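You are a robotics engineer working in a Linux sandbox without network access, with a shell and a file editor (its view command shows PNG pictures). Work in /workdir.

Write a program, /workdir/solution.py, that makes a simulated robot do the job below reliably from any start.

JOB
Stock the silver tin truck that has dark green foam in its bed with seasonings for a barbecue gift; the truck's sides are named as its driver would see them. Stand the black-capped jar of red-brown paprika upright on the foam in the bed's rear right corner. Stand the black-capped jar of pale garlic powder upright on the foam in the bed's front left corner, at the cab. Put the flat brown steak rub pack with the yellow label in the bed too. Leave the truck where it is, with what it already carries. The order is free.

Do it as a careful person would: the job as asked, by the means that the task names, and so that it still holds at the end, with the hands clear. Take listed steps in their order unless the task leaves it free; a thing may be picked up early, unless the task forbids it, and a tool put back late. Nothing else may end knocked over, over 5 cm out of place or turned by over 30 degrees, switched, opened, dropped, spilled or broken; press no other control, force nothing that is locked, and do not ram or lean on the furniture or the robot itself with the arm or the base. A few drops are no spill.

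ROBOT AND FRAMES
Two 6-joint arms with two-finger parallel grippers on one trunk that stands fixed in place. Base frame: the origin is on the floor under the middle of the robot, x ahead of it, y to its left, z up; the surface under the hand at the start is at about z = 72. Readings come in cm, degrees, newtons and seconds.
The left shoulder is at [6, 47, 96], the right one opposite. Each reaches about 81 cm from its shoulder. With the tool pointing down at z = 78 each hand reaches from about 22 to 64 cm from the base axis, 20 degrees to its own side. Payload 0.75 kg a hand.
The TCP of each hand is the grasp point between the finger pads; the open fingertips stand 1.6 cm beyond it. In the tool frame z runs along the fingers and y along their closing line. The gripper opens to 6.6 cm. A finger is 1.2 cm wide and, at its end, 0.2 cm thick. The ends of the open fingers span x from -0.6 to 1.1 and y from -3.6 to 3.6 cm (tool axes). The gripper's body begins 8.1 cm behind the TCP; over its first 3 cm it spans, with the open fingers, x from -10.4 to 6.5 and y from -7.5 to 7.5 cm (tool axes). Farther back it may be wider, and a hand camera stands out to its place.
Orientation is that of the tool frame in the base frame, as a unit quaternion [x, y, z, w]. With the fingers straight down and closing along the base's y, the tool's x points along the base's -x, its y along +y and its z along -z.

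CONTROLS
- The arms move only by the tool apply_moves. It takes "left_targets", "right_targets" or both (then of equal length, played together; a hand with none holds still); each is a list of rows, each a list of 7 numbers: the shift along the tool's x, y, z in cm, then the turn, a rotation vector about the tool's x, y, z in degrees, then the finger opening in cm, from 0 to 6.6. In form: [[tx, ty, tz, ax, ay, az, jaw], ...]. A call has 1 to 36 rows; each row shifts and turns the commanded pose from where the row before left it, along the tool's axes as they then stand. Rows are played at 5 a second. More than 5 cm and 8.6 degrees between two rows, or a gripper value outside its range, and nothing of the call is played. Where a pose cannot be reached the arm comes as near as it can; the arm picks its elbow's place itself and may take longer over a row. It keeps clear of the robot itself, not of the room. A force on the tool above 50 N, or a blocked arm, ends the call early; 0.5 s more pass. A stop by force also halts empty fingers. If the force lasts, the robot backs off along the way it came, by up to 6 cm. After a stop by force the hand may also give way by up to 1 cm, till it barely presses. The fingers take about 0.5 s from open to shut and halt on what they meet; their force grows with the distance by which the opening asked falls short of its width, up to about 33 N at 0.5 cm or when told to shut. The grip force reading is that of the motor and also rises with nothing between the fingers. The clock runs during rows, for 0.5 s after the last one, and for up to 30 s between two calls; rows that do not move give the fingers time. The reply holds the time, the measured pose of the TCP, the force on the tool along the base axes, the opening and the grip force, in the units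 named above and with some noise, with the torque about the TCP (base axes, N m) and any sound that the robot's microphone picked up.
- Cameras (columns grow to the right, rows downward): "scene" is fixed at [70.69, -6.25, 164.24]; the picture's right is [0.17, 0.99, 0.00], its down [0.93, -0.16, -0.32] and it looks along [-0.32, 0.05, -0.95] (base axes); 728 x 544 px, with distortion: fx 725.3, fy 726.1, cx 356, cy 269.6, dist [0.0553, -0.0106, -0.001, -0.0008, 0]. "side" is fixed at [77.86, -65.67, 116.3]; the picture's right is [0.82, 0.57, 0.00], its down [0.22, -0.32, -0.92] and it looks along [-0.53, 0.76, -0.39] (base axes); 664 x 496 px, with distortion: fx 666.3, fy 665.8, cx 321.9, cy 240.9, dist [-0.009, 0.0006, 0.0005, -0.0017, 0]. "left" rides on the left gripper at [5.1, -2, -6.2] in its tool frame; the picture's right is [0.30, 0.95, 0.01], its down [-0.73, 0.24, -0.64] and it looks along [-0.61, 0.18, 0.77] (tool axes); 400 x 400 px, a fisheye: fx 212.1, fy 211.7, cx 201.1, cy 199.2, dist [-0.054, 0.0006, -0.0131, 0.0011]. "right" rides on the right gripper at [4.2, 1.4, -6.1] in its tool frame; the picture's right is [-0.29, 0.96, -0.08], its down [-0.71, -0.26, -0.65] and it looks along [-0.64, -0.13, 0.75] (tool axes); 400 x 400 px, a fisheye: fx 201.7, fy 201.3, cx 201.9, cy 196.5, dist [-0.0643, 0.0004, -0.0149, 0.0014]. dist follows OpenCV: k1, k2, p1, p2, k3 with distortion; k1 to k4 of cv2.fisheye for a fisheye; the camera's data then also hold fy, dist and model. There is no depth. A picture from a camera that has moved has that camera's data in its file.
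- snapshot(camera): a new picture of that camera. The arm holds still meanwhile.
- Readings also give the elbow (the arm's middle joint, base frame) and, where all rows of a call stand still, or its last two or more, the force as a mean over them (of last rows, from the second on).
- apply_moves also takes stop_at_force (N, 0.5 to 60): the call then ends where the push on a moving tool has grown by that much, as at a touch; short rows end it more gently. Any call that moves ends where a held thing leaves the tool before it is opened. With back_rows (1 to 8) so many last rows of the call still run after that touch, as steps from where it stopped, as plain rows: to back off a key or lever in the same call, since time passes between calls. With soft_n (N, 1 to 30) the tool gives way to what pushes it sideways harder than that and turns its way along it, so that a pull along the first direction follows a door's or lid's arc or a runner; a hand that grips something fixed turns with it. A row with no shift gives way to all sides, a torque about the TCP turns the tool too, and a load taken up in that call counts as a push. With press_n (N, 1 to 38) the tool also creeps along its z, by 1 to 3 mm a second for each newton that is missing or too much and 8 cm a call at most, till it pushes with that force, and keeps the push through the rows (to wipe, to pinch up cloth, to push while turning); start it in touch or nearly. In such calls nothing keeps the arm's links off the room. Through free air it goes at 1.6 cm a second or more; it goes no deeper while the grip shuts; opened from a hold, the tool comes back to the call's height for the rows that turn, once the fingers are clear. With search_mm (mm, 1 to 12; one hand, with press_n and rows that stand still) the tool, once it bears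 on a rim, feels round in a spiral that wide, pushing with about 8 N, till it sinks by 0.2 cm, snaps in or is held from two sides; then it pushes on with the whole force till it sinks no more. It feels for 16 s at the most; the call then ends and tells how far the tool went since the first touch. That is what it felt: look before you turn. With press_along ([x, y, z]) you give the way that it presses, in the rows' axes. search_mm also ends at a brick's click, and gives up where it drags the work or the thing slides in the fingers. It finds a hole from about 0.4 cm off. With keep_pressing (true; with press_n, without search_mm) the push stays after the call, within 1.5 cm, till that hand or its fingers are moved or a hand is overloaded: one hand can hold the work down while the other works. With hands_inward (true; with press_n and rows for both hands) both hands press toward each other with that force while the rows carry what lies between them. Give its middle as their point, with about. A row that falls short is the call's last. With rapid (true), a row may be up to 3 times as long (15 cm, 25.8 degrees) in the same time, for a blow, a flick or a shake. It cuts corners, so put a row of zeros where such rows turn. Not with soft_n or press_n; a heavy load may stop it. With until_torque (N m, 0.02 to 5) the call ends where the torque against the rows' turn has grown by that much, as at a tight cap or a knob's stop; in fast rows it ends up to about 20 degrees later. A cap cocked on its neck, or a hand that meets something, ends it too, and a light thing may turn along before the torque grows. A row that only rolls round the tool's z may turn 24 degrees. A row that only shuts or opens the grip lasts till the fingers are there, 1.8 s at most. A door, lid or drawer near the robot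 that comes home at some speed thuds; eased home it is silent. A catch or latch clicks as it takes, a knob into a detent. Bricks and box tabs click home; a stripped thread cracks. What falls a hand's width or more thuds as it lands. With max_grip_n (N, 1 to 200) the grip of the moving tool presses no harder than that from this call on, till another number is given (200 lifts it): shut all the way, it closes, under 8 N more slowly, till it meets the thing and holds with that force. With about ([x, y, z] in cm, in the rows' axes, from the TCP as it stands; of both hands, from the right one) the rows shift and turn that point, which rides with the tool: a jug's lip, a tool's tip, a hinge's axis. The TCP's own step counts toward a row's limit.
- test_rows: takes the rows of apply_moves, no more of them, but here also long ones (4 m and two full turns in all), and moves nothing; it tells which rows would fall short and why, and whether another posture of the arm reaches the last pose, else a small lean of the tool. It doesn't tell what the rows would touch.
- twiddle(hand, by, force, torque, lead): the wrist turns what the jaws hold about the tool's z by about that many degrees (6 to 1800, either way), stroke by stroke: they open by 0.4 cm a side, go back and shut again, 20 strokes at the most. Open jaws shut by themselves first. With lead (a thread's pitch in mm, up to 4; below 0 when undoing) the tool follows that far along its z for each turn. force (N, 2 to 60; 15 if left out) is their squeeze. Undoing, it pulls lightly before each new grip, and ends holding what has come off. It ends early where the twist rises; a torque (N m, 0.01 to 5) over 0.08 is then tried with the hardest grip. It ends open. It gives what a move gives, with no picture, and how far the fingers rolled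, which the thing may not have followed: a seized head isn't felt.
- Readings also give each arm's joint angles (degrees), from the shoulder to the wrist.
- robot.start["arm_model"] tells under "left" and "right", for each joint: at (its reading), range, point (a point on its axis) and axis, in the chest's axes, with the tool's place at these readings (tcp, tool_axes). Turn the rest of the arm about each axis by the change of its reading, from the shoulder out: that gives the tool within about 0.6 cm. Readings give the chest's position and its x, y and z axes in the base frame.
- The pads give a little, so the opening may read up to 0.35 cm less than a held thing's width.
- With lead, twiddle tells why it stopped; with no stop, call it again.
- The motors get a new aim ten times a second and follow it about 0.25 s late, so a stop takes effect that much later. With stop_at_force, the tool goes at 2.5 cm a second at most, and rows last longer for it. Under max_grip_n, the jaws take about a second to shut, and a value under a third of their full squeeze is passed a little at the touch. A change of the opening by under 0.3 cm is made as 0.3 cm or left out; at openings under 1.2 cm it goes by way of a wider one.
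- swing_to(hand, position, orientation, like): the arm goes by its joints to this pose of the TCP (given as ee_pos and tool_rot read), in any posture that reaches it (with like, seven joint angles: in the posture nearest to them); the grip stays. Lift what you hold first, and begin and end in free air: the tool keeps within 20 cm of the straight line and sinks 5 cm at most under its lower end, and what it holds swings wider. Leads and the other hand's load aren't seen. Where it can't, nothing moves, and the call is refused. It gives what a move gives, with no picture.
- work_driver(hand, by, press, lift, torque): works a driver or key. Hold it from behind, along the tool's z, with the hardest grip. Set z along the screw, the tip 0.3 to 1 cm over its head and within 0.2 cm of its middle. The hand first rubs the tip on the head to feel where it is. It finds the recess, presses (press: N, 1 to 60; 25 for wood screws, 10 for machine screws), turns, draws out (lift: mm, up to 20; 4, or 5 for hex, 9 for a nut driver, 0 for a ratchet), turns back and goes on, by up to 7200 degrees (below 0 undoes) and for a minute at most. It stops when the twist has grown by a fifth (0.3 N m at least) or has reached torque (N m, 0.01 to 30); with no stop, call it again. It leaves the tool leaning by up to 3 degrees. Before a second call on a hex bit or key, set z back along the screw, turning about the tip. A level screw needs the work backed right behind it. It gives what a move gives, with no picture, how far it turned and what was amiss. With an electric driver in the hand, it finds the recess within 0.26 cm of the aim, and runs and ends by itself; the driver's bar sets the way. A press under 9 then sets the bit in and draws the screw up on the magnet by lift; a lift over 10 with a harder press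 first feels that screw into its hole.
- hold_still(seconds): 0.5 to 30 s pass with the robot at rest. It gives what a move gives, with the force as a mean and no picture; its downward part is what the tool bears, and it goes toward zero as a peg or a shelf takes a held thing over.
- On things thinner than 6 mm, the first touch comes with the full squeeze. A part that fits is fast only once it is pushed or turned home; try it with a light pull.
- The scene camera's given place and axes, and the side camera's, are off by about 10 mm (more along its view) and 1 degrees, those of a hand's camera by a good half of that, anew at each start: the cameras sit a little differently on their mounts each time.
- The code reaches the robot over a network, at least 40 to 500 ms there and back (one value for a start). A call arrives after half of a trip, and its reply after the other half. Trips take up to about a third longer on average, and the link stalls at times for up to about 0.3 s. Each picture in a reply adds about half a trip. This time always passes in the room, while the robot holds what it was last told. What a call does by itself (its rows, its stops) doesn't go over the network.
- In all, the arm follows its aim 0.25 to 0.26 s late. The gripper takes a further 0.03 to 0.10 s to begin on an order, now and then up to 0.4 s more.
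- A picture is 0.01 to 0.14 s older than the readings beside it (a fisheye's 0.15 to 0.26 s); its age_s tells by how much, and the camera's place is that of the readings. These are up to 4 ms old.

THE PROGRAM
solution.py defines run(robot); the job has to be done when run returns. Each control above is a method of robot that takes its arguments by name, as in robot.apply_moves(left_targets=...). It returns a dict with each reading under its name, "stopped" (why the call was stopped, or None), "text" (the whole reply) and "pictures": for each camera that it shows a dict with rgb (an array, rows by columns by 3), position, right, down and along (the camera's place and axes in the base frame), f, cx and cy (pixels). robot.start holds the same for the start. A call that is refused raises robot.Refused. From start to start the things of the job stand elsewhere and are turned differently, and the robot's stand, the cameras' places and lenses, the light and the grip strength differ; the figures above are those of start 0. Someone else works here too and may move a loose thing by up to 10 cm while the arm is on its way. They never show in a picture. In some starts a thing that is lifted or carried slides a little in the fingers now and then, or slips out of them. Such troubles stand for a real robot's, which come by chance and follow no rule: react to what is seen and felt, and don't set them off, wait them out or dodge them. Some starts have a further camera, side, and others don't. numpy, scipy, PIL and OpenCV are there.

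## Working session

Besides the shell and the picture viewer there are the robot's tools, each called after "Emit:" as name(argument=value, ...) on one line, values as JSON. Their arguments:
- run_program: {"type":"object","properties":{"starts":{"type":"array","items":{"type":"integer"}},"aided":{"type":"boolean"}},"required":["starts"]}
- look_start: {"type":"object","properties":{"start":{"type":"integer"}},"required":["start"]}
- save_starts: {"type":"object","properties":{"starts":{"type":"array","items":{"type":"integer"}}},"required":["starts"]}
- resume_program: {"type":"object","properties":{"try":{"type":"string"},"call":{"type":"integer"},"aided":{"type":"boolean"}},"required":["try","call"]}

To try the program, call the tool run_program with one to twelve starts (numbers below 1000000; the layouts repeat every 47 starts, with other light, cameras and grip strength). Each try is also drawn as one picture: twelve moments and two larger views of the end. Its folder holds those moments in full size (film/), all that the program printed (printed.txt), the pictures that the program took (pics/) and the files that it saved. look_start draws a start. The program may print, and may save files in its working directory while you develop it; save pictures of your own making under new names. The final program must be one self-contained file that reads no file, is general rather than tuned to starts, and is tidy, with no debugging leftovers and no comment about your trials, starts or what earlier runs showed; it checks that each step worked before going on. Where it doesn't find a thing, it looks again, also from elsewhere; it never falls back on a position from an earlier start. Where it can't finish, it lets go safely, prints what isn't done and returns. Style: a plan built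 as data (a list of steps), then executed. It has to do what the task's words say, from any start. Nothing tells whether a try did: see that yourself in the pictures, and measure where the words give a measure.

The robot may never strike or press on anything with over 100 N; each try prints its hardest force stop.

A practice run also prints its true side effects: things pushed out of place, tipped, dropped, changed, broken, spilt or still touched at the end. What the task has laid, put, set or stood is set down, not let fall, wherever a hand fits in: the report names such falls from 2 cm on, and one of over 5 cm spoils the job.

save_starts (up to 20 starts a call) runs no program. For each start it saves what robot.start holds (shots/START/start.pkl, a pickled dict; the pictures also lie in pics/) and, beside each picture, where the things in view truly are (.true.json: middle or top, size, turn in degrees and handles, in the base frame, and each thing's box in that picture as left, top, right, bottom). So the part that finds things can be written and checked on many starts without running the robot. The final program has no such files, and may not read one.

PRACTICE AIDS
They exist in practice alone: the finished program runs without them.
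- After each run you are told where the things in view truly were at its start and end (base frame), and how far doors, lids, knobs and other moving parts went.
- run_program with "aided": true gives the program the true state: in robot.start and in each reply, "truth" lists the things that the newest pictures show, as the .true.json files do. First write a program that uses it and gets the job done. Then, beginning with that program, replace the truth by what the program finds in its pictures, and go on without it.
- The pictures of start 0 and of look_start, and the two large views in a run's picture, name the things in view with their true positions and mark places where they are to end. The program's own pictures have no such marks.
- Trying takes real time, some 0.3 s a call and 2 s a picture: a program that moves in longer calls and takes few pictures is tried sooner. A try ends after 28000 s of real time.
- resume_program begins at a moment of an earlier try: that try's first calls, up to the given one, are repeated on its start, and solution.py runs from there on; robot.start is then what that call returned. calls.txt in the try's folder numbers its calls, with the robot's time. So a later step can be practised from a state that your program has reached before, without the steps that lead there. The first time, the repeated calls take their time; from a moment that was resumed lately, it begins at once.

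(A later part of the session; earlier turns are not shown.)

```bash
cd /workdir && ls runs | tail -15 && ls runs/015_start100 && tail -20 runs/015_start100/printed.txt; tail -5 runs/015_start100/calls.txt; wc -l src/*.py
```

```text
014_start29
014_start32
014_start4
014_start5
014_start9
015_start100
015_start104
015_start109
015_start114
015_start116
015_start119
015_start120
015_start122
015_start123
015_start125
calls.txt
film
film.png
out.txt
pics
printed.txt
solution.py
79 228.6 s apply_moves
80 230.0 s apply_moves
81 231.0 s snapshot
82 237.0 s apply_moves
83 238.2 s snapshot
  165 src/a_geometry.py
  244 src/b_shapes.py
   99 src/c_view.py
  343 src/d_world.py
  110 src/e_finder.py
  121 src/f_rig.py
  155 src/g_planner.py
  354 src/h_job.py
 1591 total
```

```bash
cd /workdir && cat dev/o.sh; cat dev/hook.py; cat dev/rec.py; cat dev/build.py
```

```text
#!/bin/bash
# o.sh RUN from to [grep]
awk -v a=${2:-0} -v b=${3:-9999} '$1>=a && $1<=b' /workdir/runs/$1/out.txt | grep -E "${4:-.}" | sed -E 's/^ *([0-9]+) +[0-9]+/\1/; s/ +/ /g; s/\[ /[/g; s/ \]/]/g; s/([^0-9])0\./\1./g; s/ ln\[-?\. -?\.\]//; s/ (jar|rub pack)//g' | cut -c1-${W:-150}
import traceback
_run=run
def run(robot):
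    R=Recorder(robot); G=globals(); S=dict(job=None,notes=[],fits=[])
    def pr(*a): R.pr(f"{len(R.LOG)-1:3d} {R.last['time_s']:4.0f}",' '.join(f'{x:.2f}' if isinstance(x,float) else str(x) for x in a))
    G['pr']=pr
    def tru(n):
        T=R.T; w=S['job'].world
        if n not in w.things or 'truck' not in w.things or n=='truck': return ''
        P=relative(w.pose('truck'),w.pose(n,S['job'].rig)); o=f' est{P[:3,3]} ln{lean(P):.0f}'
        if n in T and 'gift truck bed' in T:
            b=T['gift truck bed']; t=T[n]; c=apply(np.linalg.inv(shift(*b['top'])@turn(b['yaw']*Z)),t['centre'])
            o+=f" err{apply(P,max(t['size'])/2*Z)-c} tilt{t['tilt']} low{t['foot_top_z'][0]-b['top'][2]:.1f}"+('' if t in R.truth else ' (old)')
        return o
    G['tru']=tru
    def dump(w): return copy.deepcopy((w.belief.__dict__,{n:(type(t.shape).__name__,t.shape.__dict__,t.carrier,t.pose) for n,t in w.things.items()}))
    def mark(w):
        e=[e for e in R.LOG if e['kind']=='snap'][-1]; e['world']=dump(w)
    def hook(o,n,pre=None,post=None):
        f=G[n] if o is None else getattr(o,n)
        def g(*a,**k):
            if pre: pre(*a,**k)
            r=f(*a,**k)
            if post: post(r,*a,**k)
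            return r
        G.__setitem__(n,g) if o is None else setattr(o,n,g)
    G['hook']=hook
    def notes():
        n,S['notes']=S['notes'],[]; return np.array(n)
    hook(Job,'__init__',post=lambda r,j,*a:S.update(job=j))
    for n in('survey','locate','pick','put_down','let_go','review'):
        hook(Job,n,pre=lambda j,*a,n=n,**k:pr('>',n,*[getattr(x,'name',getattr(x,'carrier',x)) for x in a[:2] if isinstance(x,(str,Step,Site))]))
    hook(Setback,'__init__',pre=lambda s,*a:pr('!!',*a))
    hook(Fit,'__init__',post=lambda r,f,*a:S.update(fit=f))
    hook(None,'least_squares',post=lambda r,*a,**k:S.update(ls=r))
    hook(World,'calibrate',post=lambda r,w,v:(pr('cal',v[0].camera,float(r),100*w.belief['workplace']),mark(w)))
    def fnd(r,w,v,n,*a):
        N=notes()
        if n=='truck': S.setdefault('ft',[]).append(r)
        else: pr('find',n[:3],N,tru(n))
    hook(None,'find',post=fnd)
    hook(None,'find_truck',post=lambda r,w,v:pr('find truck',np.array(S.pop('ft')),100*w.belief['workplace']))
    hook(None,'confirm',post=lambda r,*a:S['notes'].append(r))
    hook(None,'outline_support',post=lambda r,*a:S['notes'].append(S['fit'].quality))
    hook(Rig,'snapshot',post=lambda r,g,c:R.LOG[-1].update(prior=dump(g.world)))
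    def trk(r,j,v,n,*a,**k):
        N=notes(); mark(j.world)
        if n=='truck' and N[0]>.68 and r==N[0]: return
        pr('trk' if len(v)==1 else 'insp',n[:3],v[0].camera[0],float(r),N,tru(n),*([(100*(j.world.scale(n)-1))[[0,2]].round()] if len(v)>1 else []))
    hook(Job,'track',post=trk)
    def fol(r,p,v):
        f=S.pop('ls',None); mark(p.world)
        if f is None: return pr('pat none')
        pr('pat',p.name[:3],float(1-f.cost),np.round(f.x*(p.SLIP if p.world.things[p.name].carrier in HANDS else p.TIP),1) if np.abs(f.x).max()>.45 else '',tru(p.name))
    hook(Pattern,'follow',post=fol)
    hook(None,'best_grip',post=lambda r,w,n,g,**k:pr('grip',n[:3],'ideal' if k else '',float(r.cost),r.hand,*([round((180-lean(r.pose))*-np.sign(r.pose[2,0])),r.pose[2,3],r.width] if r.pose is not None else [])))
    hook(Rig,'nudge',pre=lambda g,h,p,o:S.setdefault('miss',[]).append(o))
    def stl(r,g,h,t,point=np.zeros(3),*a,**k): pr('settle',*[(10*m).round(1) for m in S.pop('miss',[])+[apply(t,point)-apply(g.tool(h),point)]])
    hook(Rig,'settle',post=stl)
    if 'extra' in G: G['extra'](R,S)
    try: _run(R)
    except Exception: R.pr(traceback.format_exc()[-1200:]); print('CRASH')
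    finally:
        for st in PLAN: pr('end',st.name[:3],tru(st.name))
        R.save()


import pickle
class Recorder:
    def __init__(s,robot): s.r=robot; s.start=robot.start; s.Refused=robot.Refused; s.LOG=[dict(kind='start',r=robot.start)]; s.last=robot.start; s.tag=''; s.T={}; s.tr(robot.start); s.out=open('out.txt','w')
    def pr(s,*a): print(*a,file=s.out,flush=True)
    def tr(s,r):
        s.truth=r.get('truth',[])
        for t in s.truth: s.T[t['name']]=t
    def apply_moves(s,**k):
        r=s.last=s.r.apply_moves(**k); s.tr(r); s.LOG.append(dict(kind='go',r=r,k=k)); return r
    def snapshot(s,camera):
        r=s.r.snapshot(camera=camera); s.tr(r); s.LOG.append(dict(kind='snap',r=r,cam=camera,tag=s.tag,last=s.last)); return r
    def save(s): pickle.dump(s.LOG,open('log.pkl','wb'))
np.set_printoptions(suppress=True,linewidth=200,precision=2)
import glob,sys
src=''.join(open(f).read() for f in sorted(glob.glob('/workdir/src/*.py')))
open('/workdir/dev/sol.py','w').write(src)
if len(sys.argv)>1:
    open('/workdir/solution.py','w').write(src+''.join(open('/workdir/dev/'+f).read() for f in sys.argv[1:] if f!='final'))
```

```bash
cd /workdir && dev/o.sh 015_start100; dev/o.sh 015_start109; cat src/a_geometry.py src/b_shapes.py
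```

```text
0 > survey
7 find truck [.74 .74 .74 .74 .73] [2.15]
20 cal left .00 [2.15]
25 find truck [. . . . .] [.]
30 find truck [.38 .45 .46 .46 .] [.77]
42 cal left .80 [1.42]
56 cal right .79 [1.39]
71 > locate steak
71 find ste [3.82 1.91 2.97 .2 1.86 1.45 1.28 1.09 .24 .19 .39 .61] est[29.62 -14.7 -4.62] ln0
78 insp ste r 1.75 [1.71 1.75 1.7 1.73] est[29.43 -14.79 -4.46] ln0 [4. .]
78 > locate paprika
78 find pap [2.95 . . . . .38 . .] est[32.16 -5.51 -4.6] ln0
83 insp pap r 1.51 [1.5 1.51 1.51 1.5] est[32.13 -5.61 -4.51] ln0 [-7. -5.]
83 > locate garlic
0 > survey
6 find truck [.66 .66 .65 .65 .65] [.93]
19 cal left .89 [1.03]
35 cal right .81 [.8]
50 > locate steak
50 find ste [2.61 . . .08 1.48 1.69 1.49 1.38 .67 .59 .54 .81] est[24.62 -13.22 -4.63] ln0
58 insp ste r 1.39 [1.39 1.38 1.38 1.38] est[24.52 -13.11 -4.81] ln0 [2. -.]
58 > locate paprika
58 find pap [3.26 . . . . . . .] est[27.15 -6. -4.6] ln0
63 insp pap r 1.22 [1.22 1.2 1.23 1.21] est[27.11 -5.93 -4.55] ln0 [3. 5.]
63 > locate garlic
63 find gar [2.73 .35 . . . . . .22] est[-24.58 -9.02 -4.59] ln0
72 insp gar l .94 [.94 .94 .93 .94] est[-24.54 -9.18 -4.69] ln0 [1. 1.]
72 grip gar ideal .10 left 25 8.27 4.25
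"""Stock the tin gift truck with a jar of paprika, a jar of garlic powder and a steak rub pack.

Outline models of the truck, the goods and the fingers are matched to every picture. One Kalman
filter turns the matches into the places of the things and the errors of arms and cameras.
Lengths are in cm and angles in degrees; poses are 4 x 4 matrices.
"""
import collections
import copy
import itertools
import time
from dataclasses import dataclass

import cv2
import numpy as np
from scipy.optimize import approx_fprime, least_squares, lsq_linear
from scipy.spatial.transform import Rotation

HANDS = ("left", "right")
OPEN = 6.6
TABLE_HEIGHT = 72.5     # in a workplace of the usual size
BASE_PLATE = np.array([[(-40, -70, 0), (17, 70, 84)]])     # the box on which the arms are mounted
X, Y, Z = np.eye(3)


# ---------------------------------------------------------------- geometry

def unit(vectors):
    return vectors / (np.linalg.norm(vectors, axis=-1, keepdims=True) + 1e-12)


def pose_of(position=(0, 0, 0), rotation=np.eye(3)):
    pose = np.eye(4)
    pose[:3, :3], pose[:3, 3] = rotation, position
    return pose


def shift(x=0.0, y=0.0, z=0.0):
    return pose_of((x, y, z))


def turn(vector):
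    return pose_of(rotation=cv2.Rodrigues(np.radians(vector))[0])


def twist(six):
    return shift(*six[:3]) @ turn(six[3:])


def turn_of(pose):
    return Rotation.from_matrix(pose[:3, :3]).as_rotvec(degrees=True)


def apply(pose, points):
    return np.asarray(points, float) @ pose[:3, :3].T + pose[:3, 3]


def relative(base, pose):
    return np.linalg.solve(base, pose)


def bearing(vector):
    return np.degrees(np.arctan2(vector[1], vector[0]))


def level(angle):
    """Horizontal unit vectors with these bearings."""
    angle = np.radians(angle)
    return np.stack([np.cos(angle), np.sin(angle), 0 * angle], -1)


def wrap(angle, period=360):
    return (angle + period / 2) % period - period / 2


def lean(pose):
    return np.degrees(np.arccos(np.clip(pose[2, 2], -1, 1)))


def distance(a, b):
    return np.linalg.norm(a[:3, 3] - b[:3, 3])


def blend(a, b, part):
    pose = a @ turn(part * turn_of(relative(a, b)))
    pose[:3, 3] += part * (b[:3, 3] - a[:3, 3])
    return pose


def tool_pose(position, heading, tilt):
    """Fingers down, then tipped towards the heading; they close along a level line."""
    return shift(*position) @ turn(heading * Z) @ turn((180 - tilt) * Y)


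class Chain:
    """Kinematics of one arm."""

    def __init__(self, model, chest):
        self.used = np.linalg.norm(model["axis"], axis=1) > 0.5
        self.rest = np.array(model["at"])[self.used]
        self.limits = np.array(model["range"])[self.used]
        self.points = apply(chest, model["point"])[self.used]
        self.axes = unit(np.array(model["axis"])[self.used]) @ chest[:3, :3].T
        tool_axes = Rotation.from_matrix(np.transpose(model["tool_axes"]))
        self.tool = chest @ pose_of(model["tcp"], tool_axes.as_matrix())
        self.shoulder = self.points[1]

    def links(self, joints):
        """The tool's pose, and the point and the axis of each joint."""
        pose, points, axes = np.eye(4), [], []
        for point, axis, angle in zip(self.points, self.axes, joints - self.rest):
            points.append(apply(pose, point))
            axes.append(pose[:3, :3] @ axis)
            hinge = turn(axis * angle)
            hinge[:3, 3] = point - hinge[:3, :3] @ point
            pose = pose @ hinge
        return pose @ self.tool, np.array(points), np.array(axes)

    def forward(self, joints):
        return self.links(joints)[0]

    def inverse(self, target, joints):
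        """The joint angles near the given ones that come closest to the target."""
        joints = np.array(joints, float)
        for _ in range(40):
            pose, points, axes = self.links(joints)
            spin = cv2.Rodrigues(target[:3, :3] @ pose[:3, :3].T)[0].ravel()
            error = np.r_[target[:3, 3] - pose[:3, 3], 20 * spin]
            if np.linalg.norm(error) < 2e-3:
                break
            rates = np.c_[np.cross(axes, pose[:3, 3] - points), 20 * axes]
            step = np.degrees(np.linalg.solve(rates @ rates.T + 0.3 * np.eye(6), rates @ error))
            joints += step / max(1, np.abs(step).max() / 25)
        return joints

    def posture(self, target):
        """The joint angles, elbow up and wrist bent down, that reach the target, or None."""
        _, points, _ = self.links(self.rest)
        wrist = apply(target @ np.linalg.inv(self.tool), points[4]) - self.shoulder
        upper, fore = np.linalg.norm(points[[2, 4]] - points[[1, 2]], axis=1)
        if not 18 < np.linalg.norm(wrist) < upper + fore - 0.3:
            return None

        def arm_angles(span):
            length = np.linalg.norm(span)
            at_shoulder = np.arccos((upper ** 2 + length ** 2 - fore ** 2) / (2 * upper * length))
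            at_elbow = np.arccos((upper ** 2 + fore ** 2 - length ** 2) / (2 * upper * fore))
            return np.array([self.axes[0, 2] * bearing(span),
                             -np.degrees(np.arcsin(span[2] / length) + at_shoulder), -np.degrees(at_elbow)])

        joints = np.r_[self.rest[:3] + arm_angles(wrist) - arm_angles(points[4] - self.shoulder), 0, 0, 0]
        straight, _, axes = self.links(joints)
        frame = np.column_stack([axes[3], axes[4], np.cross(axes[3], axes[4])])
        bend = Rotation.from_matrix(frame.T @ target[:3, :3] @ straight[:3, :3].T @ frame)
        joints[3:] = bend.as_euler("XYX", degrees=True) * (1, 1, np.sign(axes[3] @ axes[5]))
        return joints if np.all((joints > self.limits[:, 0]) & (joints < self.limits[:, 1])) else None

    def glide(self, first, last, step):
        """Joint angles that take the tool along a straight line, starting and ending gently."""
        start, end = self.forward(first), self.forward(last)
        count = int(max(distance(start, end) / step, np.abs(last - first).max() / 5)) + 1
        path = []
        for part in (1 - np.cos(np.linspace(0, np.pi, count + 1)[1:])) / 2:
            joints = first + part * (last - first)
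            path.append(self.inverse(pose_of(blend(start, end, part)[:3, 3], self.forward(joints)[:3, :3]), joints))


# ---------------------------------------------------------------- shapes

BRIGHT, COOL = 0, 1     # the picture channels in which edges are sought

# Ranges of log brightness, log red/green and log green/blue, all relative to the table.
COLOURS = {
    "black": [(-4.0, -0.05, -0.05), (-1.15, 0.09, 0.09)],
    "neutral": [(-4.0, -0.06, -0.05), (1.0, 0.05, 0.08)],
    "brown": [(-1.3, 0.09, 0.07), (-0.3, 0.38, 0.34)],
    "warm": [(-1.4, 0.02, 0.11), (0.1, 0.35, 1.5)],
    "cold": [(-4.0, -1.0, -1.0), (1.0, 0.04, 0.18)],
    "foam": [(-1.6, -0.22, 0.05), (-0.7, -0.1, 0.18)],
    "tin": [(-1.0, -0.06, -0.05), (-0.35, 0.01, 0.04)],
    "bare": [(-0.3, -0.04, -0.04), (1.0, 0.04, 0.04)],
}


@dataclass
class Edge:
    """Points along an edge, their tangents, and the side on which the channel is lower."""
    points: np.ndarray
    tangents: np.ndarray
    low_side: np.ndarray
    channel: int = BRIGHT


def lattice(xs, ys, zs):
    return np.array(list(itertools.product(xs, ys, zs)), float)


def line(start, end, low_side, channel=BRIGHT, spacing=0.35):
    start, span = np.array(start, float), np.subtract(end, start)
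    count = max(3, int(np.linalg.norm(span) / spacing))
    points = start + np.outer((np.arange(count) + 0.5) / count, span)
    return Edge(points, np.tile(unit(span), (count, 1)), np.tile(low_side, (count, 1)), channel)


def arc(centre, radius, first, last, inward=1, upward=0, channel=BRIGHT):
    count = max(3, int(np.radians(last - first) * radius / 0.3))
    angles = first + (last - first) * (np.arange(count) + 0.5) / count
    spokes = level(angles)
    return Edge(centre + radius * spokes, level(angles + 90), upward * Z - inward * spokes, channel)


def box_outline(eye, box, channel=BRIGHT):
    """The edges of a box that stand against the background."""
    box = np.array(box, float)
    facing = np.array([eye < box[0], eye > box[1]])
    edges = []
    for axis, a, b in itertools.product(range(3), (0, 1), (0, 1)):
        i, j = (axis + 1) % 3, (axis + 2) % 3
        if facing[a, i] != facing[b, j]:
            ends, inward = box.copy(), np.zeros(3)
            ends[:, i], ends[:, j] = box[a, i], box[b, j]
            inward[[i, j]] = 1 - 2 * a, 1 - 2 * b
            edges.append(line(*ends, inward, channel))
    return edges


def crossings(origins, directions, boxes):
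    """How far along each ray it enters and leaves each box."""
    reach = (boxes - origins[:, None, None]) / (directions[:, None, None] + 1e-9)
    return reach.min(2).max(2), reach.max(2).min(2)


def beside(edges, eye, box):
    """Those parts of the edges that the eye sees neither before nor behind the box."""
    parts = []
    for edge in edges:
        enter, leave = crossings(edge.points, eye - edge.points, box[None])
        keep = enter[:, 0] > leave[:, 0]
        parts.append(Edge(edge.points[keep], edge.tangents[keep], edge.low_side[keep], edge.channel))
    return parts


UPRIGHT = np.eye(4)


def lying(length, thickness, roll=0):
    """The pose of a thing that lies along y with its middle over the origin."""
    return shift(0, length / 2, thickness / 2) @ turn(90 * X) @ turn(roll * Z)


@dataclass
class Hold:
    """A way to take a thing near its top."""
    spins: tuple    # the hand's headings in the thing's frame
    width: float
    depth: float    # of the grasp point below the top
    retreat: float  # of the hand from that point
    cost: float


class Shape:
    """A model with edges(eye) and, if it is searched for, coloured patches(eyes)."""
    stretches = np.zeros((0, 3))    # the ways in which its size varies
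    stretch_spread = []
    grows_with_workplace = True
    least_match = 0.45              # the share of its edges that a picture has to show
    least_support = 0.4             # what two close views of it on the table have to give
    foot = 0.0                      # the height of its origin over what it stands on
    screens = np.zeros((0, 2, 3))   # boxes that hide what is behind them
    solids = np.zeros((0, 2, 3))    # boxes that the hands keep out of
    is_round = False


class Truck(Shape):
    """Origin in the middle of the foam's top, x towards the cab, y to the driver's left."""
    stretches, stretch_spread = np.ones((1, 3)), [0.015]
    foot = 4.55
    bed = np.array([8.05, 5.25])
    key_point, key_colour = np.array([0, -1.5, 0]), "foam"
    postures = [UPRIGHT]
    screens = np.array([
        [(8.15, -5.2, -3), (12.7, 5.2, 6.65)], [(12.4, -4.9, -3), (17.7, 4.9, 2.6)],
        [(-7.8, -5.1, -3.5), (8.3, 5.1, -0.3)], [(-7.95, -5.1, -1), (-7.9, 5.1, 1.1)],
        [(-7.8, 5.25, -1), (7.9, 5.3, 1.1)], [(-7.8, -5.3, -1), (7.9, -5.25, 1.1)],
        [(-7.8, -6.2, 1.3), (7.9, -5.8, 1.35)], [(-3.5, 2.1, 0), (0, 5.1, 6.7)],
        [(0, 4.3, 0), (6.2, 6.6, 2.8)], [(-8.2, 3.2, 0), (-3, 5.1, 1.4)]])
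    solids = np.array([
        [(8.05, -5.4, -5), (13, 5.4, 6.8)], [(13, -5.4, -5), (19.2, 5.4, 3)], [(12, -7.5, -5), (18.5, 7.5, 2)],
        [(-8.3, -7.5, -5), (13, 7.5, -0.3)], [(-8.3, -6.5, -1), (-8.05, 6.5, 1.5)], [(-8.3, -6.5, -1), (8, -5.25, 1.7)],
        [(-8.3, 4.8, -1), (8, 6.5, 2.9)], [(-3.6, 2.0, 0), (0, 5.2, 6.9)]])

    def edges(self, eye):
        slot = np.array([(0.57, -2.12, -0.14), (4.46, -2.12, -0.14), (4.46, -1.28, -0.14), (0.57, -1.28, -0.14)])
        edges = [line(a, b, np.cross(Z, b - a)) for a, b in zip(slot, np.roll(slot, -1, axis=0))]
        edges += [arc((2.23, 2.47, -0.14), 1.17, 0, 360), arc((5.86, 2.69, -0.14), 2.08, 0, 360),
                  line((-8.07, -5.29, 1.29), (-8.07, 5.29, 1.29), X)]
        for side in (-1, 1):
            inner, outer = np.array([(0, side * 5.29, 1.24), (0, side * 6.49, 1.66)])
            edges += [line(rim - 7.8 * X, rim + 7.8 * X, inner - outer) for rim in (inner, outer)]
            edges.append(line(inner - 8.16 * X, outer - 8.16 * X, X))
        cab = box_outline(eye, [(8.08, -5.36, 2), (12.92, 5.36, 6.75)])
        hood = box_outline(eye, [(13.2, -5.22, 0), (18.35, 5.22, 2.77)])
        roof = [edge for edge in cab if edge.points[0, 2] > 6]
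        pillar = [edge for edge in cab if edge.tangents[0, 2] and edge.points[0, 0] < 9 and edge.points[0, 1] > 0]
        return edges + roof + pillar + [edge for edge in hood if edge.points[0, 2] > 2 and edge.points[-1, 0] > 14]

    def patches(self, eyes):
        return [("foam", lattice([-7, -4], [-4, -1, 1.5], [0])), ("foam", lattice([0, 3, 5.5], [-4, 0], [0])),
                ("tin", lattice([9, 12], [-4, 0, 4], [6.7])), ("tin", lattice([15, 17.3], [-4, 0, 4], [2.9]))]


class Jar(Shape):
    """Origin in the middle of the foot. The spice shows between the cap and the label's mustard band."""
    stretches, stretch_spread = np.array([(1, 1, 1), (0, 0, 1)]), [0.05, 0.012]
    is_round = True
    height = 9.12
    key_point, key_colour = 8.4 * Z, "black"
    postures = [UPRIGHT, lying(height, 4.0)]
    screens = solids = np.array([[(-1.9, -1.9, 0), (1.9, 1.9, 9.3)]])
    holds = [Hold(range(0, 360, 10), 4.2, depth, 0, cost) for depth, cost in ((1.1, 0), (0.5, 0.8), (-0.1, 2))]

    def __init__(self, red):
        self.red = red

    def fallen(self, roll):
        return lying(self.height, 4.0, roll)

    def edges(self, eye):
        towards = bearing(eye)
        half = np.degrees(np.arccos(min(1, 2.0 / np.hypot(*eye[:2]))))
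        near, far = (towards - half, towards + half), (towards + half, towards + 360 - half)
        edges = [arc(self.height * Z, 2.03, *(far if eye[2] > self.height else near), 1, -1)]
        if half > 30:
            front = towards - 0.7 * half, towards + 0.7 * half
            edges += [arc(0.1 * Z, 1.87, *(far if eye[2] < 0 else near), 1, 1),
                      arc(7.26 * Z, 2.02, *front, 0, 1), arc(4.49 * Z, 1.97, *front, 0, 1, COOL)]
            for out in level(np.array(near)):
                edges += [line(2.02 * out + 7.4 * Z, 2.02 * out + 8.9 * Z, -out),
                          line(1.97 * out + 0.4 * Z, 1.97 * out + 6.1 * Z, -out)]
        return edges

    def skin(self, eye, across, up):
        return 1.97 * level(bearing(eye) + 52 * across) + np.multiply.outer(4.2 + 3.9 * up, Z)

    def front(self, eyes, heights):
        """Points at these heights on the side that faces each eye."""
        spokes = level(bearing(eyes.T)[:, None] + np.linspace(-50, 50, 5))
        return np.concatenate([1.97 * spokes + height * Z for height in heights], axis=1)

    def patches(self, eyes):
        return [("black", lattice([-0.9, 0.9], [-0.9, 0.9], [8.7])), ("black", self.front(eyes, [8.2])),
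                ("warm", self.front(eyes, [5.3, 6.4])), ("neutral", self.front(eyes, [1.2, 3.2]))]


class Pack(Shape):
    """Origin in the middle of the foot, x along its width; a thin seam stands on its top."""
    stretches, stretch_spread = np.array([(1, 0, 0), (0, 0, 1)]), [0.028, 0.028]
    least_match, least_support = 0.38, 0.6
    height = 8.5
    key_point, key_colour = 5.5 * Z, "brown"
    postures = [UPRIGHT, lying(height, 1.16), lying(height, 3.6, 90)]
    screens = solids = np.array([[(-1.85, -0.6, 0), (1.85, 0.6, 8.7)]])
    holds = [Hold((0, 180), 1.2, 1.8, 0, 0), Hold((90, 270), 3.7, 1.8, 0, 1.5), Hold((90, 270), 3.7, 2, 1.45, 2),
             Hold((90, 270), 3.7, 2, 1.8, 3)]
    body = np.array([(-1.74, -0.5, 0.03), (1.74, 0.5, 7.73)])
    seam = np.array([(-1.77, -0.16, 7.9), (1.77, 0.16, 8.45)])

    def fallen(self, roll):
        return self.postures[1 + round(roll / 90) % 2]

    def edges(self, eye):
        outline = box_outline(eye, self.body) + box_outline(eye, self.body, COOL)
        return beside(outline, eye, self.seam) + beside(box_outline(eye, self.seam), eye, self.body)

    def skin(self, eye, across, up):
        diagonal = np.array([-1.45, 0.4, 0]) * np.sign(eye)
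        inner = np.outer(across, diagonal) + np.outer(3.9 + 3.6 * up, Z)
        outward = (eye - inner) * (1, 1, 0)
        return inner + outward * crossings(inner, outward, self.body[None])[1]

    def patches(self, eyes):
        across = level(bearing(eyes.T) + 90)[:, None]
        flank, spine = across * (1.6 + 1.4 * np.abs(across[..., :1])), lattice([0], [0], [0, 2, 4, 6])
        return [("brown", lattice([-1.3, 0, 1.3], [0], [4.5, 6, 7.3])), ("warm", lattice([-1.3, 0, 1.3], [0], [1, 2.6])),
                ("cold", spine + flank), ("cold", spine - flank)]


class Fingers(Shape):
    """Both fingers of a hand, in the tool's frame."""
    grows_with_workplace = False
    least_match = 0.55
    middle = 0.35   # where the pads' middle lies along x

    def __init__(self, opening):
        self.half = opening / 2
        slabs = np.array([[(-0.4 - 0.15 * back, self.half - 0.15, 0.8 - back),
                           (1.3 + 0.2 * back, self.half + 0.8 + 0.5 * back, 1.8 - back)] for back in range(10)])
        self.screens = np.vstack([slabs, slabs * (1, -1, 1)])
        corners = np.vstack([lattice([-0.2 - 0.22 * back, 0.9 + 0.22 * back],
                                     [self.half, self.half + 0.2 + 0.38 * back], [1.6 - back])
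                             for back in (0, 0.7, 1.5, 2.5, 3.5, 5, 7)])
        self.corners = np.vstack([corners, corners * (1, -1, 1)])

    def edges(self, eye):
        lines = np.array([[(-0.05, -0.03, 1.6), (0.75, -0.03, 1.6), -Z],
                          [(-0.07, -0.03, 1.5), (-1.65, 0.39, -3), (1, 0.2, 0)],
                          [(0.99, -0.02, 1.5), (1.73, 1.4, -2), (-1, -1, 0)]])
        lines[:, :2, 1] += self.half
        return [line(*parts, spacing=0.2) for parts in np.vstack([lines, lines * (1, -1, 1)])]
```

```bash
cd /workdir && cat src/c_view.py src/d_world.py
```

```text
# ---------------------------------------------------------------- pictures

def sample(image, pixels):
    """Interpolated values at an array of pixel positions; zero outside the picture."""
    flat = pixels.reshape(-1, 2).astype(np.float32)
    padded = np.zeros((len(flat) // 1024 + 1, 1024, 2), np.float32)
    padded.reshape(-1, 2)[:len(flat)] = flat
    values = cv2.remap(image, padded, None, cv2.INTER_LINEAR)
    depth = image.shape[2:]
    return values.reshape((-1,) + depth)[:len(flat)].reshape(pixels.shape[:-1] + depth)


class View:
    """A picture, its lens, and the joint angles and openings of both arms at that moment."""

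    def __init__(self, camera, picture, joints, openings):
        self.camera, self.picture, self.joints, self.openings = camera, picture, joints, openings
        self.pose = camera_pose(picture)
        self.focal = np.array([picture["f"], picture.get("fy", picture["f"])])
        self.centre = np.array([picture["cx"], picture["cy"]])
        self.distortion = picture.get("dist", np.zeros(5))
        self.fisheye = picture.get("model") == "fisheye"
        self.rgb = np.asarray(picture["rgb"], np.float32)
        bright = cv2.GaussianBlur(self.rgb.mean(2), (0, 0), 0.7)
        smooth = cv2.GaussianBlur(self.rgb, (0, 0), 1.0)
        self.inside = np.zeros_like(bright)
        self.inside[3:-3, 3:-3] = 1
        if self.fisheye:
            rows, columns = np.indices(bright.shape)
            rim = np.linalg.norm(self.project(apply(turn(62 * Y), Z)) - self.centre)
            self.inside *= np.hypot(columns - self.centre[0], rows - self.centre[1]) < rim
        lit = (self.inside > 0) & (bright > np.median(bright[self.inside > 0]))
        self.white = np.median(smooth[lit], axis=0)
        balanced = smooth * self.white.mean() / self.white
        self.channels = np.dstack([bright, balanced[..., 2] - balanced[..., 0]])
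        self.shades = np.log(bright + 18)
        self.gain = self.inside / (bright + 18)
        red, green, blue = np.moveaxis(np.log(smooth / self.white + 0.04), 2, 0)
        self.tints = np.dstack([(red + green + blue) / 3, red - green, green - blue])
        self.colour_maps = {}

    def colour(self, name):
        """How well each pixel fits this colour, from 0 to 1."""
        if name not in self.colour_maps:
            excess = (self.tints - np.clip(self.tints, *COLOURS[name])) / (0.25, 0.04, 0.06)
            self.colour_maps[name] = (self.inside * np.exp(-np.sum(excess ** 2, 2))).astype(np.float32)
        return self.colour_maps[name]

    def project(self, points):
        """Pixels of points that are given in the camera's frame."""
        x, y, z = np.moveaxis(points, -1, 0)
        if self.fisheye:
            radius = np.hypot(x, y) + 1e-9
            angle = np.arctan2(radius, z)
            bend = np.polyval([*self.distortion[::-1], 1], np.minimum(angle, 1.3) ** 2)
            plane = points[..., :2] * (angle * bend / radius)[..., None]
        else:
            k1, k2, p1, p2, k3 = self.distortion
            x, y = np.clip([x, y] / np.maximum(z, 1e-3), -2, 2)
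            square = x * x + y * y
            bend = np.polyval([k3, k2, k1, 1], np.minimum(square, 1))
            plane = np.stack([x * bend + 2 * p1 * x * y + p2 * (square + 2 * x * x),
                              y * bend + 2 * p2 * x * y + p1 * (square + 2 * y * y)], -1)
        return plane * self.focal + self.centre

    def contrasts(self, pixels):
        """How much brighter the first pixel of each pair is than the second, from -1 to 1."""
        first, second = sample(self.shades, pixels)
        return np.tanh((first - second) / 0.3)

    def slopes(self, channel, blur):
        """The gradient of a channel in relation to the local brightness."""
        image = cv2.GaussianBlur(self.channels[..., channel], (0, 0), blur)
        gradient = np.dstack([cv2.Sobel(image, cv2.CV_32F, 1, 0), cv2.Sobel(image, cv2.CV_32F, 0, 1)])
        return gradient * (self.gain * np.hypot(1, blur) / 8).astype(np.float32)[..., None]

    def find_edges(self, pixels, normals, channels, reach):
        """The offset of the likeliest rising edge along each normal, and its strength (0 to 1)."""
        offsets = np.arange(-reach - 1, reach + 1.1, 0.5)
        across = pixels[:, None] + offsets[:, None] * normals[:, None]
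        along = np.multiply.outer([-1.5, 0, 1.5], normals @ [[0, 1], [-1, 0]])[:, :, None]
        index = np.arange(len(pixels))
        profile = sample(self.channels, across + along).mean(0)[index, :, channels]
        slope = profile[:, 2:] - profile[:, :-2]
        before, middle, after = slope[:, :-2], slope[:, 1:-1], slope[:, 2:]
        strength = middle * sample(self.gain, across[:, 2:-2])
        strength *= (middle >= before) & (middle > after) & (strength > 0.012)
        offsets = offsets[2:-2]
        best = index, np.argmax(strength * np.exp(-(offsets / reach) ** 2), axis=1)
        curve = np.minimum(before[best] - 2 * middle[best] + after[best], -1e-6)
        fraction = np.clip(0.25 * (before[best] - after[best]) / curve, -0.5, 0.5)
        return offsets[best[1]] + fraction, np.minimum(strength[best] / 0.06, 1)


def camera_pose(picture):
    axes = np.column_stack([picture["right"], picture["down"], picture["along"]])
    return pose_of(picture["position"], Rotation.from_matrix(axes).as_matrix())


# ---------------------------------------------------------------- estimation

class Belief:
    """A Gaussian over named groups of unknowns."""

    def __init__(self):
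        self.slots, self.mean, self.cov = {}, np.zeros(0), np.zeros((0, 0))

    def reset(self, key, spread, mean=0.0):
        if key not in self.slots:
            self.slots[key] = len(self.mean) + np.arange(len(spread))
            self.mean, self.cov = (np.pad(a, (0, len(spread))) for a in (self.mean, self.cov))
        slot = self.slots[key]
        self.mean[slot] = mean
        self.cov[slot] = self.cov[:, slot] = 0
        self.loosen(key, spread)

    def loosen(self, key, spread):
        self.cov[self.slots[key], self.slots[key]] += np.square(spread)

    def __getitem__(self, key):
        return self.mean[self.slots[key]]

    def spread(self, key):
        return np.sqrt(self.cov[self.slots[key], self.slots[key]])

    def modes(self, keys):
        """The indices of these groups, and independent ways in which they and the rest may err."""
        index = np.concatenate([self.slots[key] for key in dict.fromkeys(keys)])
        index = index[self.cov[index, index] > 1e-12]
        variances, axes = np.linalg.eigh(self.cov[np.ix_(index, index)])
        return index, self.cov[:, index] @ axes / np.sqrt(np.maximum(variances, 1e-12))


@dataclass
class Thing:
    """A shape at a pose relative to its carrier: the table, the truck or a hand."""
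    shape: object
    carrier: str
    pose: np.ndarray


class World:
    """What is known of the things and of the errors of the arms and the cameras."""
    JOINT_ERROR = [1.2, 0.8, 0.8, 3.0, 2.5, 3.0]
    JOINT_PLAY = [0.04, 0.04, 0.04, 0.15, 0.12, 0.15]

    def __init__(self, chains, mounts):
        self.chains, self.mounts = chains, mounts
        self.things, self.belief, self.current = {}, Belief(), None
        self.random = np.random.default_rng(0)
        self.belief.reset("workplace", [0.04])      # by what share it is larger than usual
        self.belief.reset("table", [0.8])
        self.belief.reset(("scene", "mount"), [1.2, 1.2, 2.0, 1.2, 1.2, 1.0])
        for hand in HANDS:
            self.belief.reset((hand, "mount"), [0.45, 0.45, 0.6, 0.5, 0.5, 0.5])
            self.belief.reset((hand, "joints"), self.JOINT_ERROR)
        self.forget_play()

    def forget_play(self):
        """The play in the joints is new after every move."""
        self.current = None
        for hand in HANDS:
            self.belief.reset((hand, "play"), self.JOINT_PLAY)

    def attend(self, view):
        """Take up the state of the hands in this view."""
        if view is not self.current:
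            self.forget_play()
            self.current = view
            for hand in HANDS:
                self.put((hand, "fingers"), Fingers(view.openings[hand]), hand, np.eye(4), [0.05] * 3 + [0.3] * 3)

    def best_of(self, trial, options, least=0.0):
        """Run the trial with each option on a copy of what is known. Keeps the best outcome and gives its score."""
        belief, things = self.belief, self.things
        best = 0.0, belief, things
        try:
            for option in options:
                self.belief, self.things = copy.deepcopy(belief), dict(things)
                if (score := trial(option)) > max(least, best[0]):
                    best = score, self.belief, self.things
        finally:
            score, self.belief, self.things = best
        return score

    def put(self, name, shape, carrier, pose, spread=np.zeros(6)):
        """Start afresh on where a thing is; what is known of its size stays."""
        if (name, "size") not in self.belief.slots:
            self.belief.reset((name, "size"), shape.stretch_spread)
        self.belief.reset((name, "pose"), spread)
        self.things[name] = Thing(shape, carrier, pose)

    def hand_over(self, name, carrier, moment, pose=None):
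        """From now on the thing, where it is or at this pose, moves with this carrier."""
        pose = self.pose(name, moment) if pose is None else pose
        self.put(name, self.things[name].shape, carrier, relative(self.pose(carrier, moment), pose))

    def joint_error(self, hand):
        return self.belief[hand, "joints"] + self.belief[hand, "play"]

    def table_height(self):
        return TABLE_HEIGHT * (1 + self.belief["workplace"][0]) + self.belief["table"][0]

    def scale(self, name):
        if name == "table":
            return np.ones(3)
        shape = self.things[name].shape
        return 1 + self.belief["workplace"] * shape.grows_with_workplace + self.belief[name, "size"] @ shape.stretches

    def pose(self, name, moment=None):
        """The true pose of the table, a hand or a thing; the moment holds the arms' readings."""
        if name == "table":
            return shift(z=self.table_height())
        if name in HANDS:
            return self.chains[name].forward(moment.joints[name] + self.joint_error(name))
        thing = self.things[name]
        return self.pose(thing.carrier, moment) @ self.hold(name) @ shift(z=thing.shape.foot * self.scale(name)[2])

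    def hold(self, name):
        """A thing's pose relative to its carrier. It errs along its own axes, or along the tool's if it is held."""
        thing, error = self.things[name], twist(self.belief[name, "pose"])
        return error @ thing.pose if thing.carrier in HANDS else thing.pose @ error

    def doubt(self, name, slide, spin, rise=0.0, tip=0.0):
        """Allow for a thing to have moved along, and off, what it bears on: something level or a finger's pad."""
        thing = self.things[name]
        normal = Y if thing.carrier in HANDS else np.abs(thing.pose[2, :3])
        spread = np.r_[slide * (1 - normal) + rise * normal, tip * (1 - normal) + spin * normal]
        spread[5] *= not thing.shape.is_round
        self.belief.loosen((name, "pose"), spread)

    def load(self, hand):
        """The name of what this hand holds, if anything."""
        held = [name for name, thing in self.things.items() if thing.carrier == hand and name != (hand, "fingers")]
        return held[0] if held else None

    def placement(self, name, moment=None):
        """The map from a thing's model to the base frame, with its size."""
        return self.pose(name, moment) @ np.diag([*self.scale(name), 1])

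    def camera(self, view):
        name = view.camera
        given = self.pose(name, view) @ self.mounts[name] if name in HANDS else view.pose
        return given @ twist(self.belief[name, "mount"])

    def unknowns(self, name):
        """The groups of unknowns on which the pose of this camera, hand or thing depends."""
        if name == "table":
            return [name, "workplace"]
        if name in HANDS:
            return [(name, "mount"), (name, "joints"), (name, "play")]
        if name in self.things:
            return [(name, "pose"), (name, "size"), "workplace"] + self.unknowns(self.things[name].carrier)
        return [(name, "mount")]

    def pixels(self, view, points):
        return view.project(apply(np.linalg.inv(self.camera(view)), points))

    def unscreened(self, eyes, points, ignore, moment=None):
        """Which lines of sight pass by the base plate and the things; at a given moment, by the fingers too."""
        screens = [(self.placement(name, moment), thing.shape.screens) for name, thing in self.things.items()
                   if name not in ignore and (moment or thing.carrier not in HANDS)]
        clear = True
        for placement, boxes in screens + [(np.eye(4), BASE_PLATE)]:
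            starts, ends = (apply(np.linalg.inv(placement), ends) for ends in (points, eyes))
            enter, leave = crossings(starts, ends - starts, boxes)
            clear = clear & np.all(np.minimum(leave, 1) < np.maximum(enter, 0.002), axis=1)
        return clear

    def in_sight(self, view, points, ignore=()):
        """Which of these points are in the picture and not hidden by a thing or an arm."""
        eye = self.camera(view)[:3, 3]
        seen = (sample(view.inside, self.pixels(view, points)) > 0.99) & self.unscreened(eye, points, ignore, view)
        for hand in HANDS:
            if hand != view.camera:
                tool, joints, _ = self.chains[hand].links(view.joints[hand])
                limb = np.vstack([np.linspace(joints[1], joints[2], 6), np.linspace(joints[2], joints[4], 7),
                                  apply(tool, [(0, 0, -16), (0, 4, -10), (0, -4, -10), (-7, 0, -10)])])
                miss = np.linalg.norm(np.cross(unit(points - eye)[:, None], limb - eye), axis=2)
                seen &= miss.min(1) > 5.5
        return seen

    def match(self, view, name, leniency=0.0):
        """Fit a thing to a picture and learn from it. Gives the quality, or 0 if it is not there."""
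        self.attend(view)
        fit = Fit(self, view, name)
        if fit.quality < self.things[name].shape.least_match - leniency or fit.surprise > 6:
            return 0.0
        self.belief.mean, self.belief.cov = fit.mean, fit.cov
        return fit.quality

    def calibrate(self, views):
        """Match a hand's fingers, then the truck in that order of its views which explains them best."""
        view = views[0]
        brightest = dict(view.picture, rgb=np.max([other.rgb for other in views], axis=0))
        self.match(View(view.camera, brightest, view.joints, view.openings), (view.camera, "fingers"))
        orders = [views[first:] + views[:first] for first in range(len(views))]
        return self.best_of(lambda order: np.mean([self.match(view, "truck") for view in order]), orders, 0.5)


class Fit:
    """The best match of one thing's edges to one picture that the belief allows."""

    def __init__(self, world, view, name):
        self.world, self.view, self.name = world, view, name
        self.quality, self.surprise = 0.0, 0.0
        self.mean, self.cov = world.belief.mean, world.belief.cov
        self.gather()
        if len(self.points) >= 20:
            keys = world.unknowns(view.camera) + world.unknowns(name)
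            self.index, self.modes = world.belief.modes(keys)
            self.refine(self.search())

    def gather(self):
        """Collect the model's edge points that the picture should show."""
        placement = self.world.placement(self.name, self.view)
        eye = relative(placement, self.world.camera(self.view))[:3, 3]
        shape = self.world.things[self.name].shape
        edges = shape.edges(eye)
        points, tangents, low = (np.vstack([getattr(edge, part) for edge in edges])
                                 for part in ("points", "tangents", "low_side"))
        owner = np.repeat(np.arange(len(edges)), [len(edge.points) for edge in edges])
        ignore = () if isinstance(shape, Truck) else (self.name,)
        seen = self.world.in_sight(self.view, apply(placement, points), ignore)
        handed = np.sum(np.cross(points - eye, tangents) * low, 1)
        self.points, self.tangents = points[seen], (tangents * np.sign(handed)[:, None])[seen]
        self.channels = np.array([edge.channel for edge in edges])[owner[seen]]
        model_error = 0.03 * self.view.focal[0] / np.linalg.norm(self.points - eye, axis=1)
        crowd = np.maximum(np.bincount(owner[seen])[owner[seen]] / 3, 2)
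        self.trust = 1 / ((0.3 ** 2 + model_error ** 2) * crowd)

    def pixels(self, mean, points):
        belief = self.world.belief
        kept, belief.mean = belief.mean, mean
        to_camera = relative(self.world.camera(self.view), self.world.placement(self.name, self.view))
        belief.mean = kept
        return self.view.project(apply(to_camera, points))

    def outline(self, amounts):
        """Pixels and normals of the edge points, given so much of each mode."""
        mean = self.world.belief.mean + self.modes @ amounts
        pixels, ahead = self.pixels(mean, np.array([self.points, self.points + 0.02 * self.tangents]))
        return pixels, unit(ahead - pixels) @ [[0, -1], [1, 0]]

    def rates(self, amounts):
        """How the pixels move with each mode."""
        mean = self.world.belief.mean + self.modes @ amounts
        nudges = 1e-4 * np.eye(len(mean))[self.index]
        moved = np.stack([self.pixels(mean + nudge, self.points) for nudge in nudges], -1)
        return (moved - self.pixels(mean, self.points)[..., None]) / 1e-4 @ self.modes[self.index]

    def search(self):
        """A random search, from coarse to fine, along the modes that move the outline most."""
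        start = np.zeros(self.modes.shape[1])
        (pixels, normals), rates = self.outline(start), self.rates(start)
        across = np.einsum("ni,nik->nk", normals, rates) / np.sqrt(len(pixels))
        _, spreads, axes = np.linalg.svd(across, full_matrices=False)
        spreads, axes = spreads[spreads > 0.5], axes[spreads > 0.5]
        if not len(spreads):
            return start
        motion = (rates @ axes.T).reshape(-1, len(spreads)).T.astype(np.float32)
        count = int(np.clip(30 * np.prod(1 + spreads), 300, 12000))
        guesses = 1.3 * self.world.random.normal(size=(count, len(spreads)))
        weights = np.sqrt(self.trust) / np.sqrt(self.trust).sum()
        for blur in (2.5, 1.8, 1.2, 0.8, 0.5):
            moved = pixels.astype(np.float32) + (guesses.astype(np.float32) @ motion).reshape(len(guesses), -1, 2)
            scores = -0.004 * np.sum(guesses ** 2, 1)
            for channel in np.unique(self.channels):
                own = self.channels == channel
                slope = np.einsum("gni,ni->gn", sample(self.view.slopes(channel, blur), moved[:, own]), normals[own])
                scores += np.clip(slope / 0.08, 0, 1) @ weights[own]
            best = guesses[np.argsort(-scores)[:30]]
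            steps = self.world.random.normal(size=(40,) + best.shape) * np.minimum(0.6 * blur / spreads, 0.7)
            guesses = np.vstack([best, *(best + steps)])
        return best[0] @ axes

    def refine(self, amounts):
        """An iterated Kalman update that pays little heed to stray edges."""
        rates = self.rates(amounts)
        for reach in (4, 3, 2, 2):
            pixels, normals = self.outline(amounts)
            offsets, strength = self.view.find_edges(pixels, normals, self.channels, reach)
            across = np.einsum("ni,nik->nk", normals, rates)
            wanted = offsets + across @ amounts
            for _ in range(5):
                misses = wanted - across @ amounts
                weighted = across.T * (self.trust * strength / (1 + (misses / (0.5 * reach)) ** 2) ** 2)
                remaining = np.linalg.inv(weighted @ across + np.eye(len(amounts)))
                amounts = remaining @ weighted @ wanted
        self.quality = np.average(strength * (np.abs(misses) < 1.0), weights=np.sqrt(self.trust))
        self.surprise = np.linalg.norm(amounts)
        self.mean = self.mean + self.modes @ amounts
        self.cov = self.cov - self.modes @ (np.eye(len(amounts)) - remaining) @ self.modes.T


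class Pattern:
    """The print on a thing as one hand's camera saw it: the contrasts between pairs of points on its skin."""
    SLIP = np.array([0.3, 0.1, 0.5, 1.5, 4.0, 2.0])     # how a held thing may move, in the tool's frame
    TIP = np.array([0.15, 0.15, 0.15, 3.0, 3.0, 3.0])   # and a standing one, in its own

    def __init__(self, world, view, name):
        self.world, self.name = world, name
        placement = world.placement(name, view)
        eye = relative(placement, world.camera(view))[:3, 3]
        spans = world.random.normal(size=(3000, 2)) * world.random.choice([0.015, 0.035, 0.08], (3000, 1)) * (2.5, 1)
        spots = np.clip(world.random.uniform(-1, 1, (3000, 2)) + [spans, -spans], -1, 1)
        self.pairs = np.array([world.things[name].shape.skin(eye, *ends.T) for ends in spots])
        self.pairs = self.pairs[:, self.shown(view)]
        self.contrasts = view.contrasts(world.pixels(view, apply(placement, self.pairs)))

    def shown(self, view):
        points = apply(self.world.placement(self.name, view), self.pairs)
        return np.all([self.world.in_sight(view, ends, [self.name]) for ends in points], axis=0)

    def follow(self, view):
        """Move the thing to where this picture of the same camera shows its print. Tells whether it does."""
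        world, carrier, shown = self.world, self.world.things[self.name].carrier, self.shown(view)
        if shown.sum() < 400:
            return False
        pose = world.pose(self.name, view)
        frame, spread = (world.pose(carrier, view), self.SLIP) if carrier in HANDS else (pose, self.TIP)
        to_camera = relative(world.camera(view), frame)
        pairs = apply(relative(frame, world.placement(self.name, view)), self.pairs[:, shown])
        wanted = self.contrasts[shown]

        def residuals(amounts, count=None):
            seen = view.contrasts(view.project(apply(to_camera @ twist(amounts * spread), pairs[:, :count])))
            return np.r_[unit(seen) - unit(wanted[:count]), 0.22 * np.tanh(amounts) + 0.02 * amounts]

        def polish(start, count=None):
            return least_squares(residuals, start, lambda at, _: approx_fprime(at, residuals, 0.02, count),
                                 args=[count], max_nfev=20)

        guesses = world.random.normal(size=(1500, 6)) * np.linspace(0, 1.5, 1500)[:, None]
        guesses[1::2, :3] -= world.random.uniform(0, 3.5, (750, 1)) * frame[2, :3] * spread[2] / spread[:3]
        starts = sorted(guesses, key=lambda guess: np.linalg.norm(residuals(guess, 400)))[:8]
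        fit = polish(min((polish(start, 800) for start in starts), key=lambda rough: rough.cost).x)
        if found := 1 - fit.cost > 0.42:
            world.hand_over(self.name, carrier, view, frame @ twist(fit.x * spread) @ relative(frame, pose))
        return found
```

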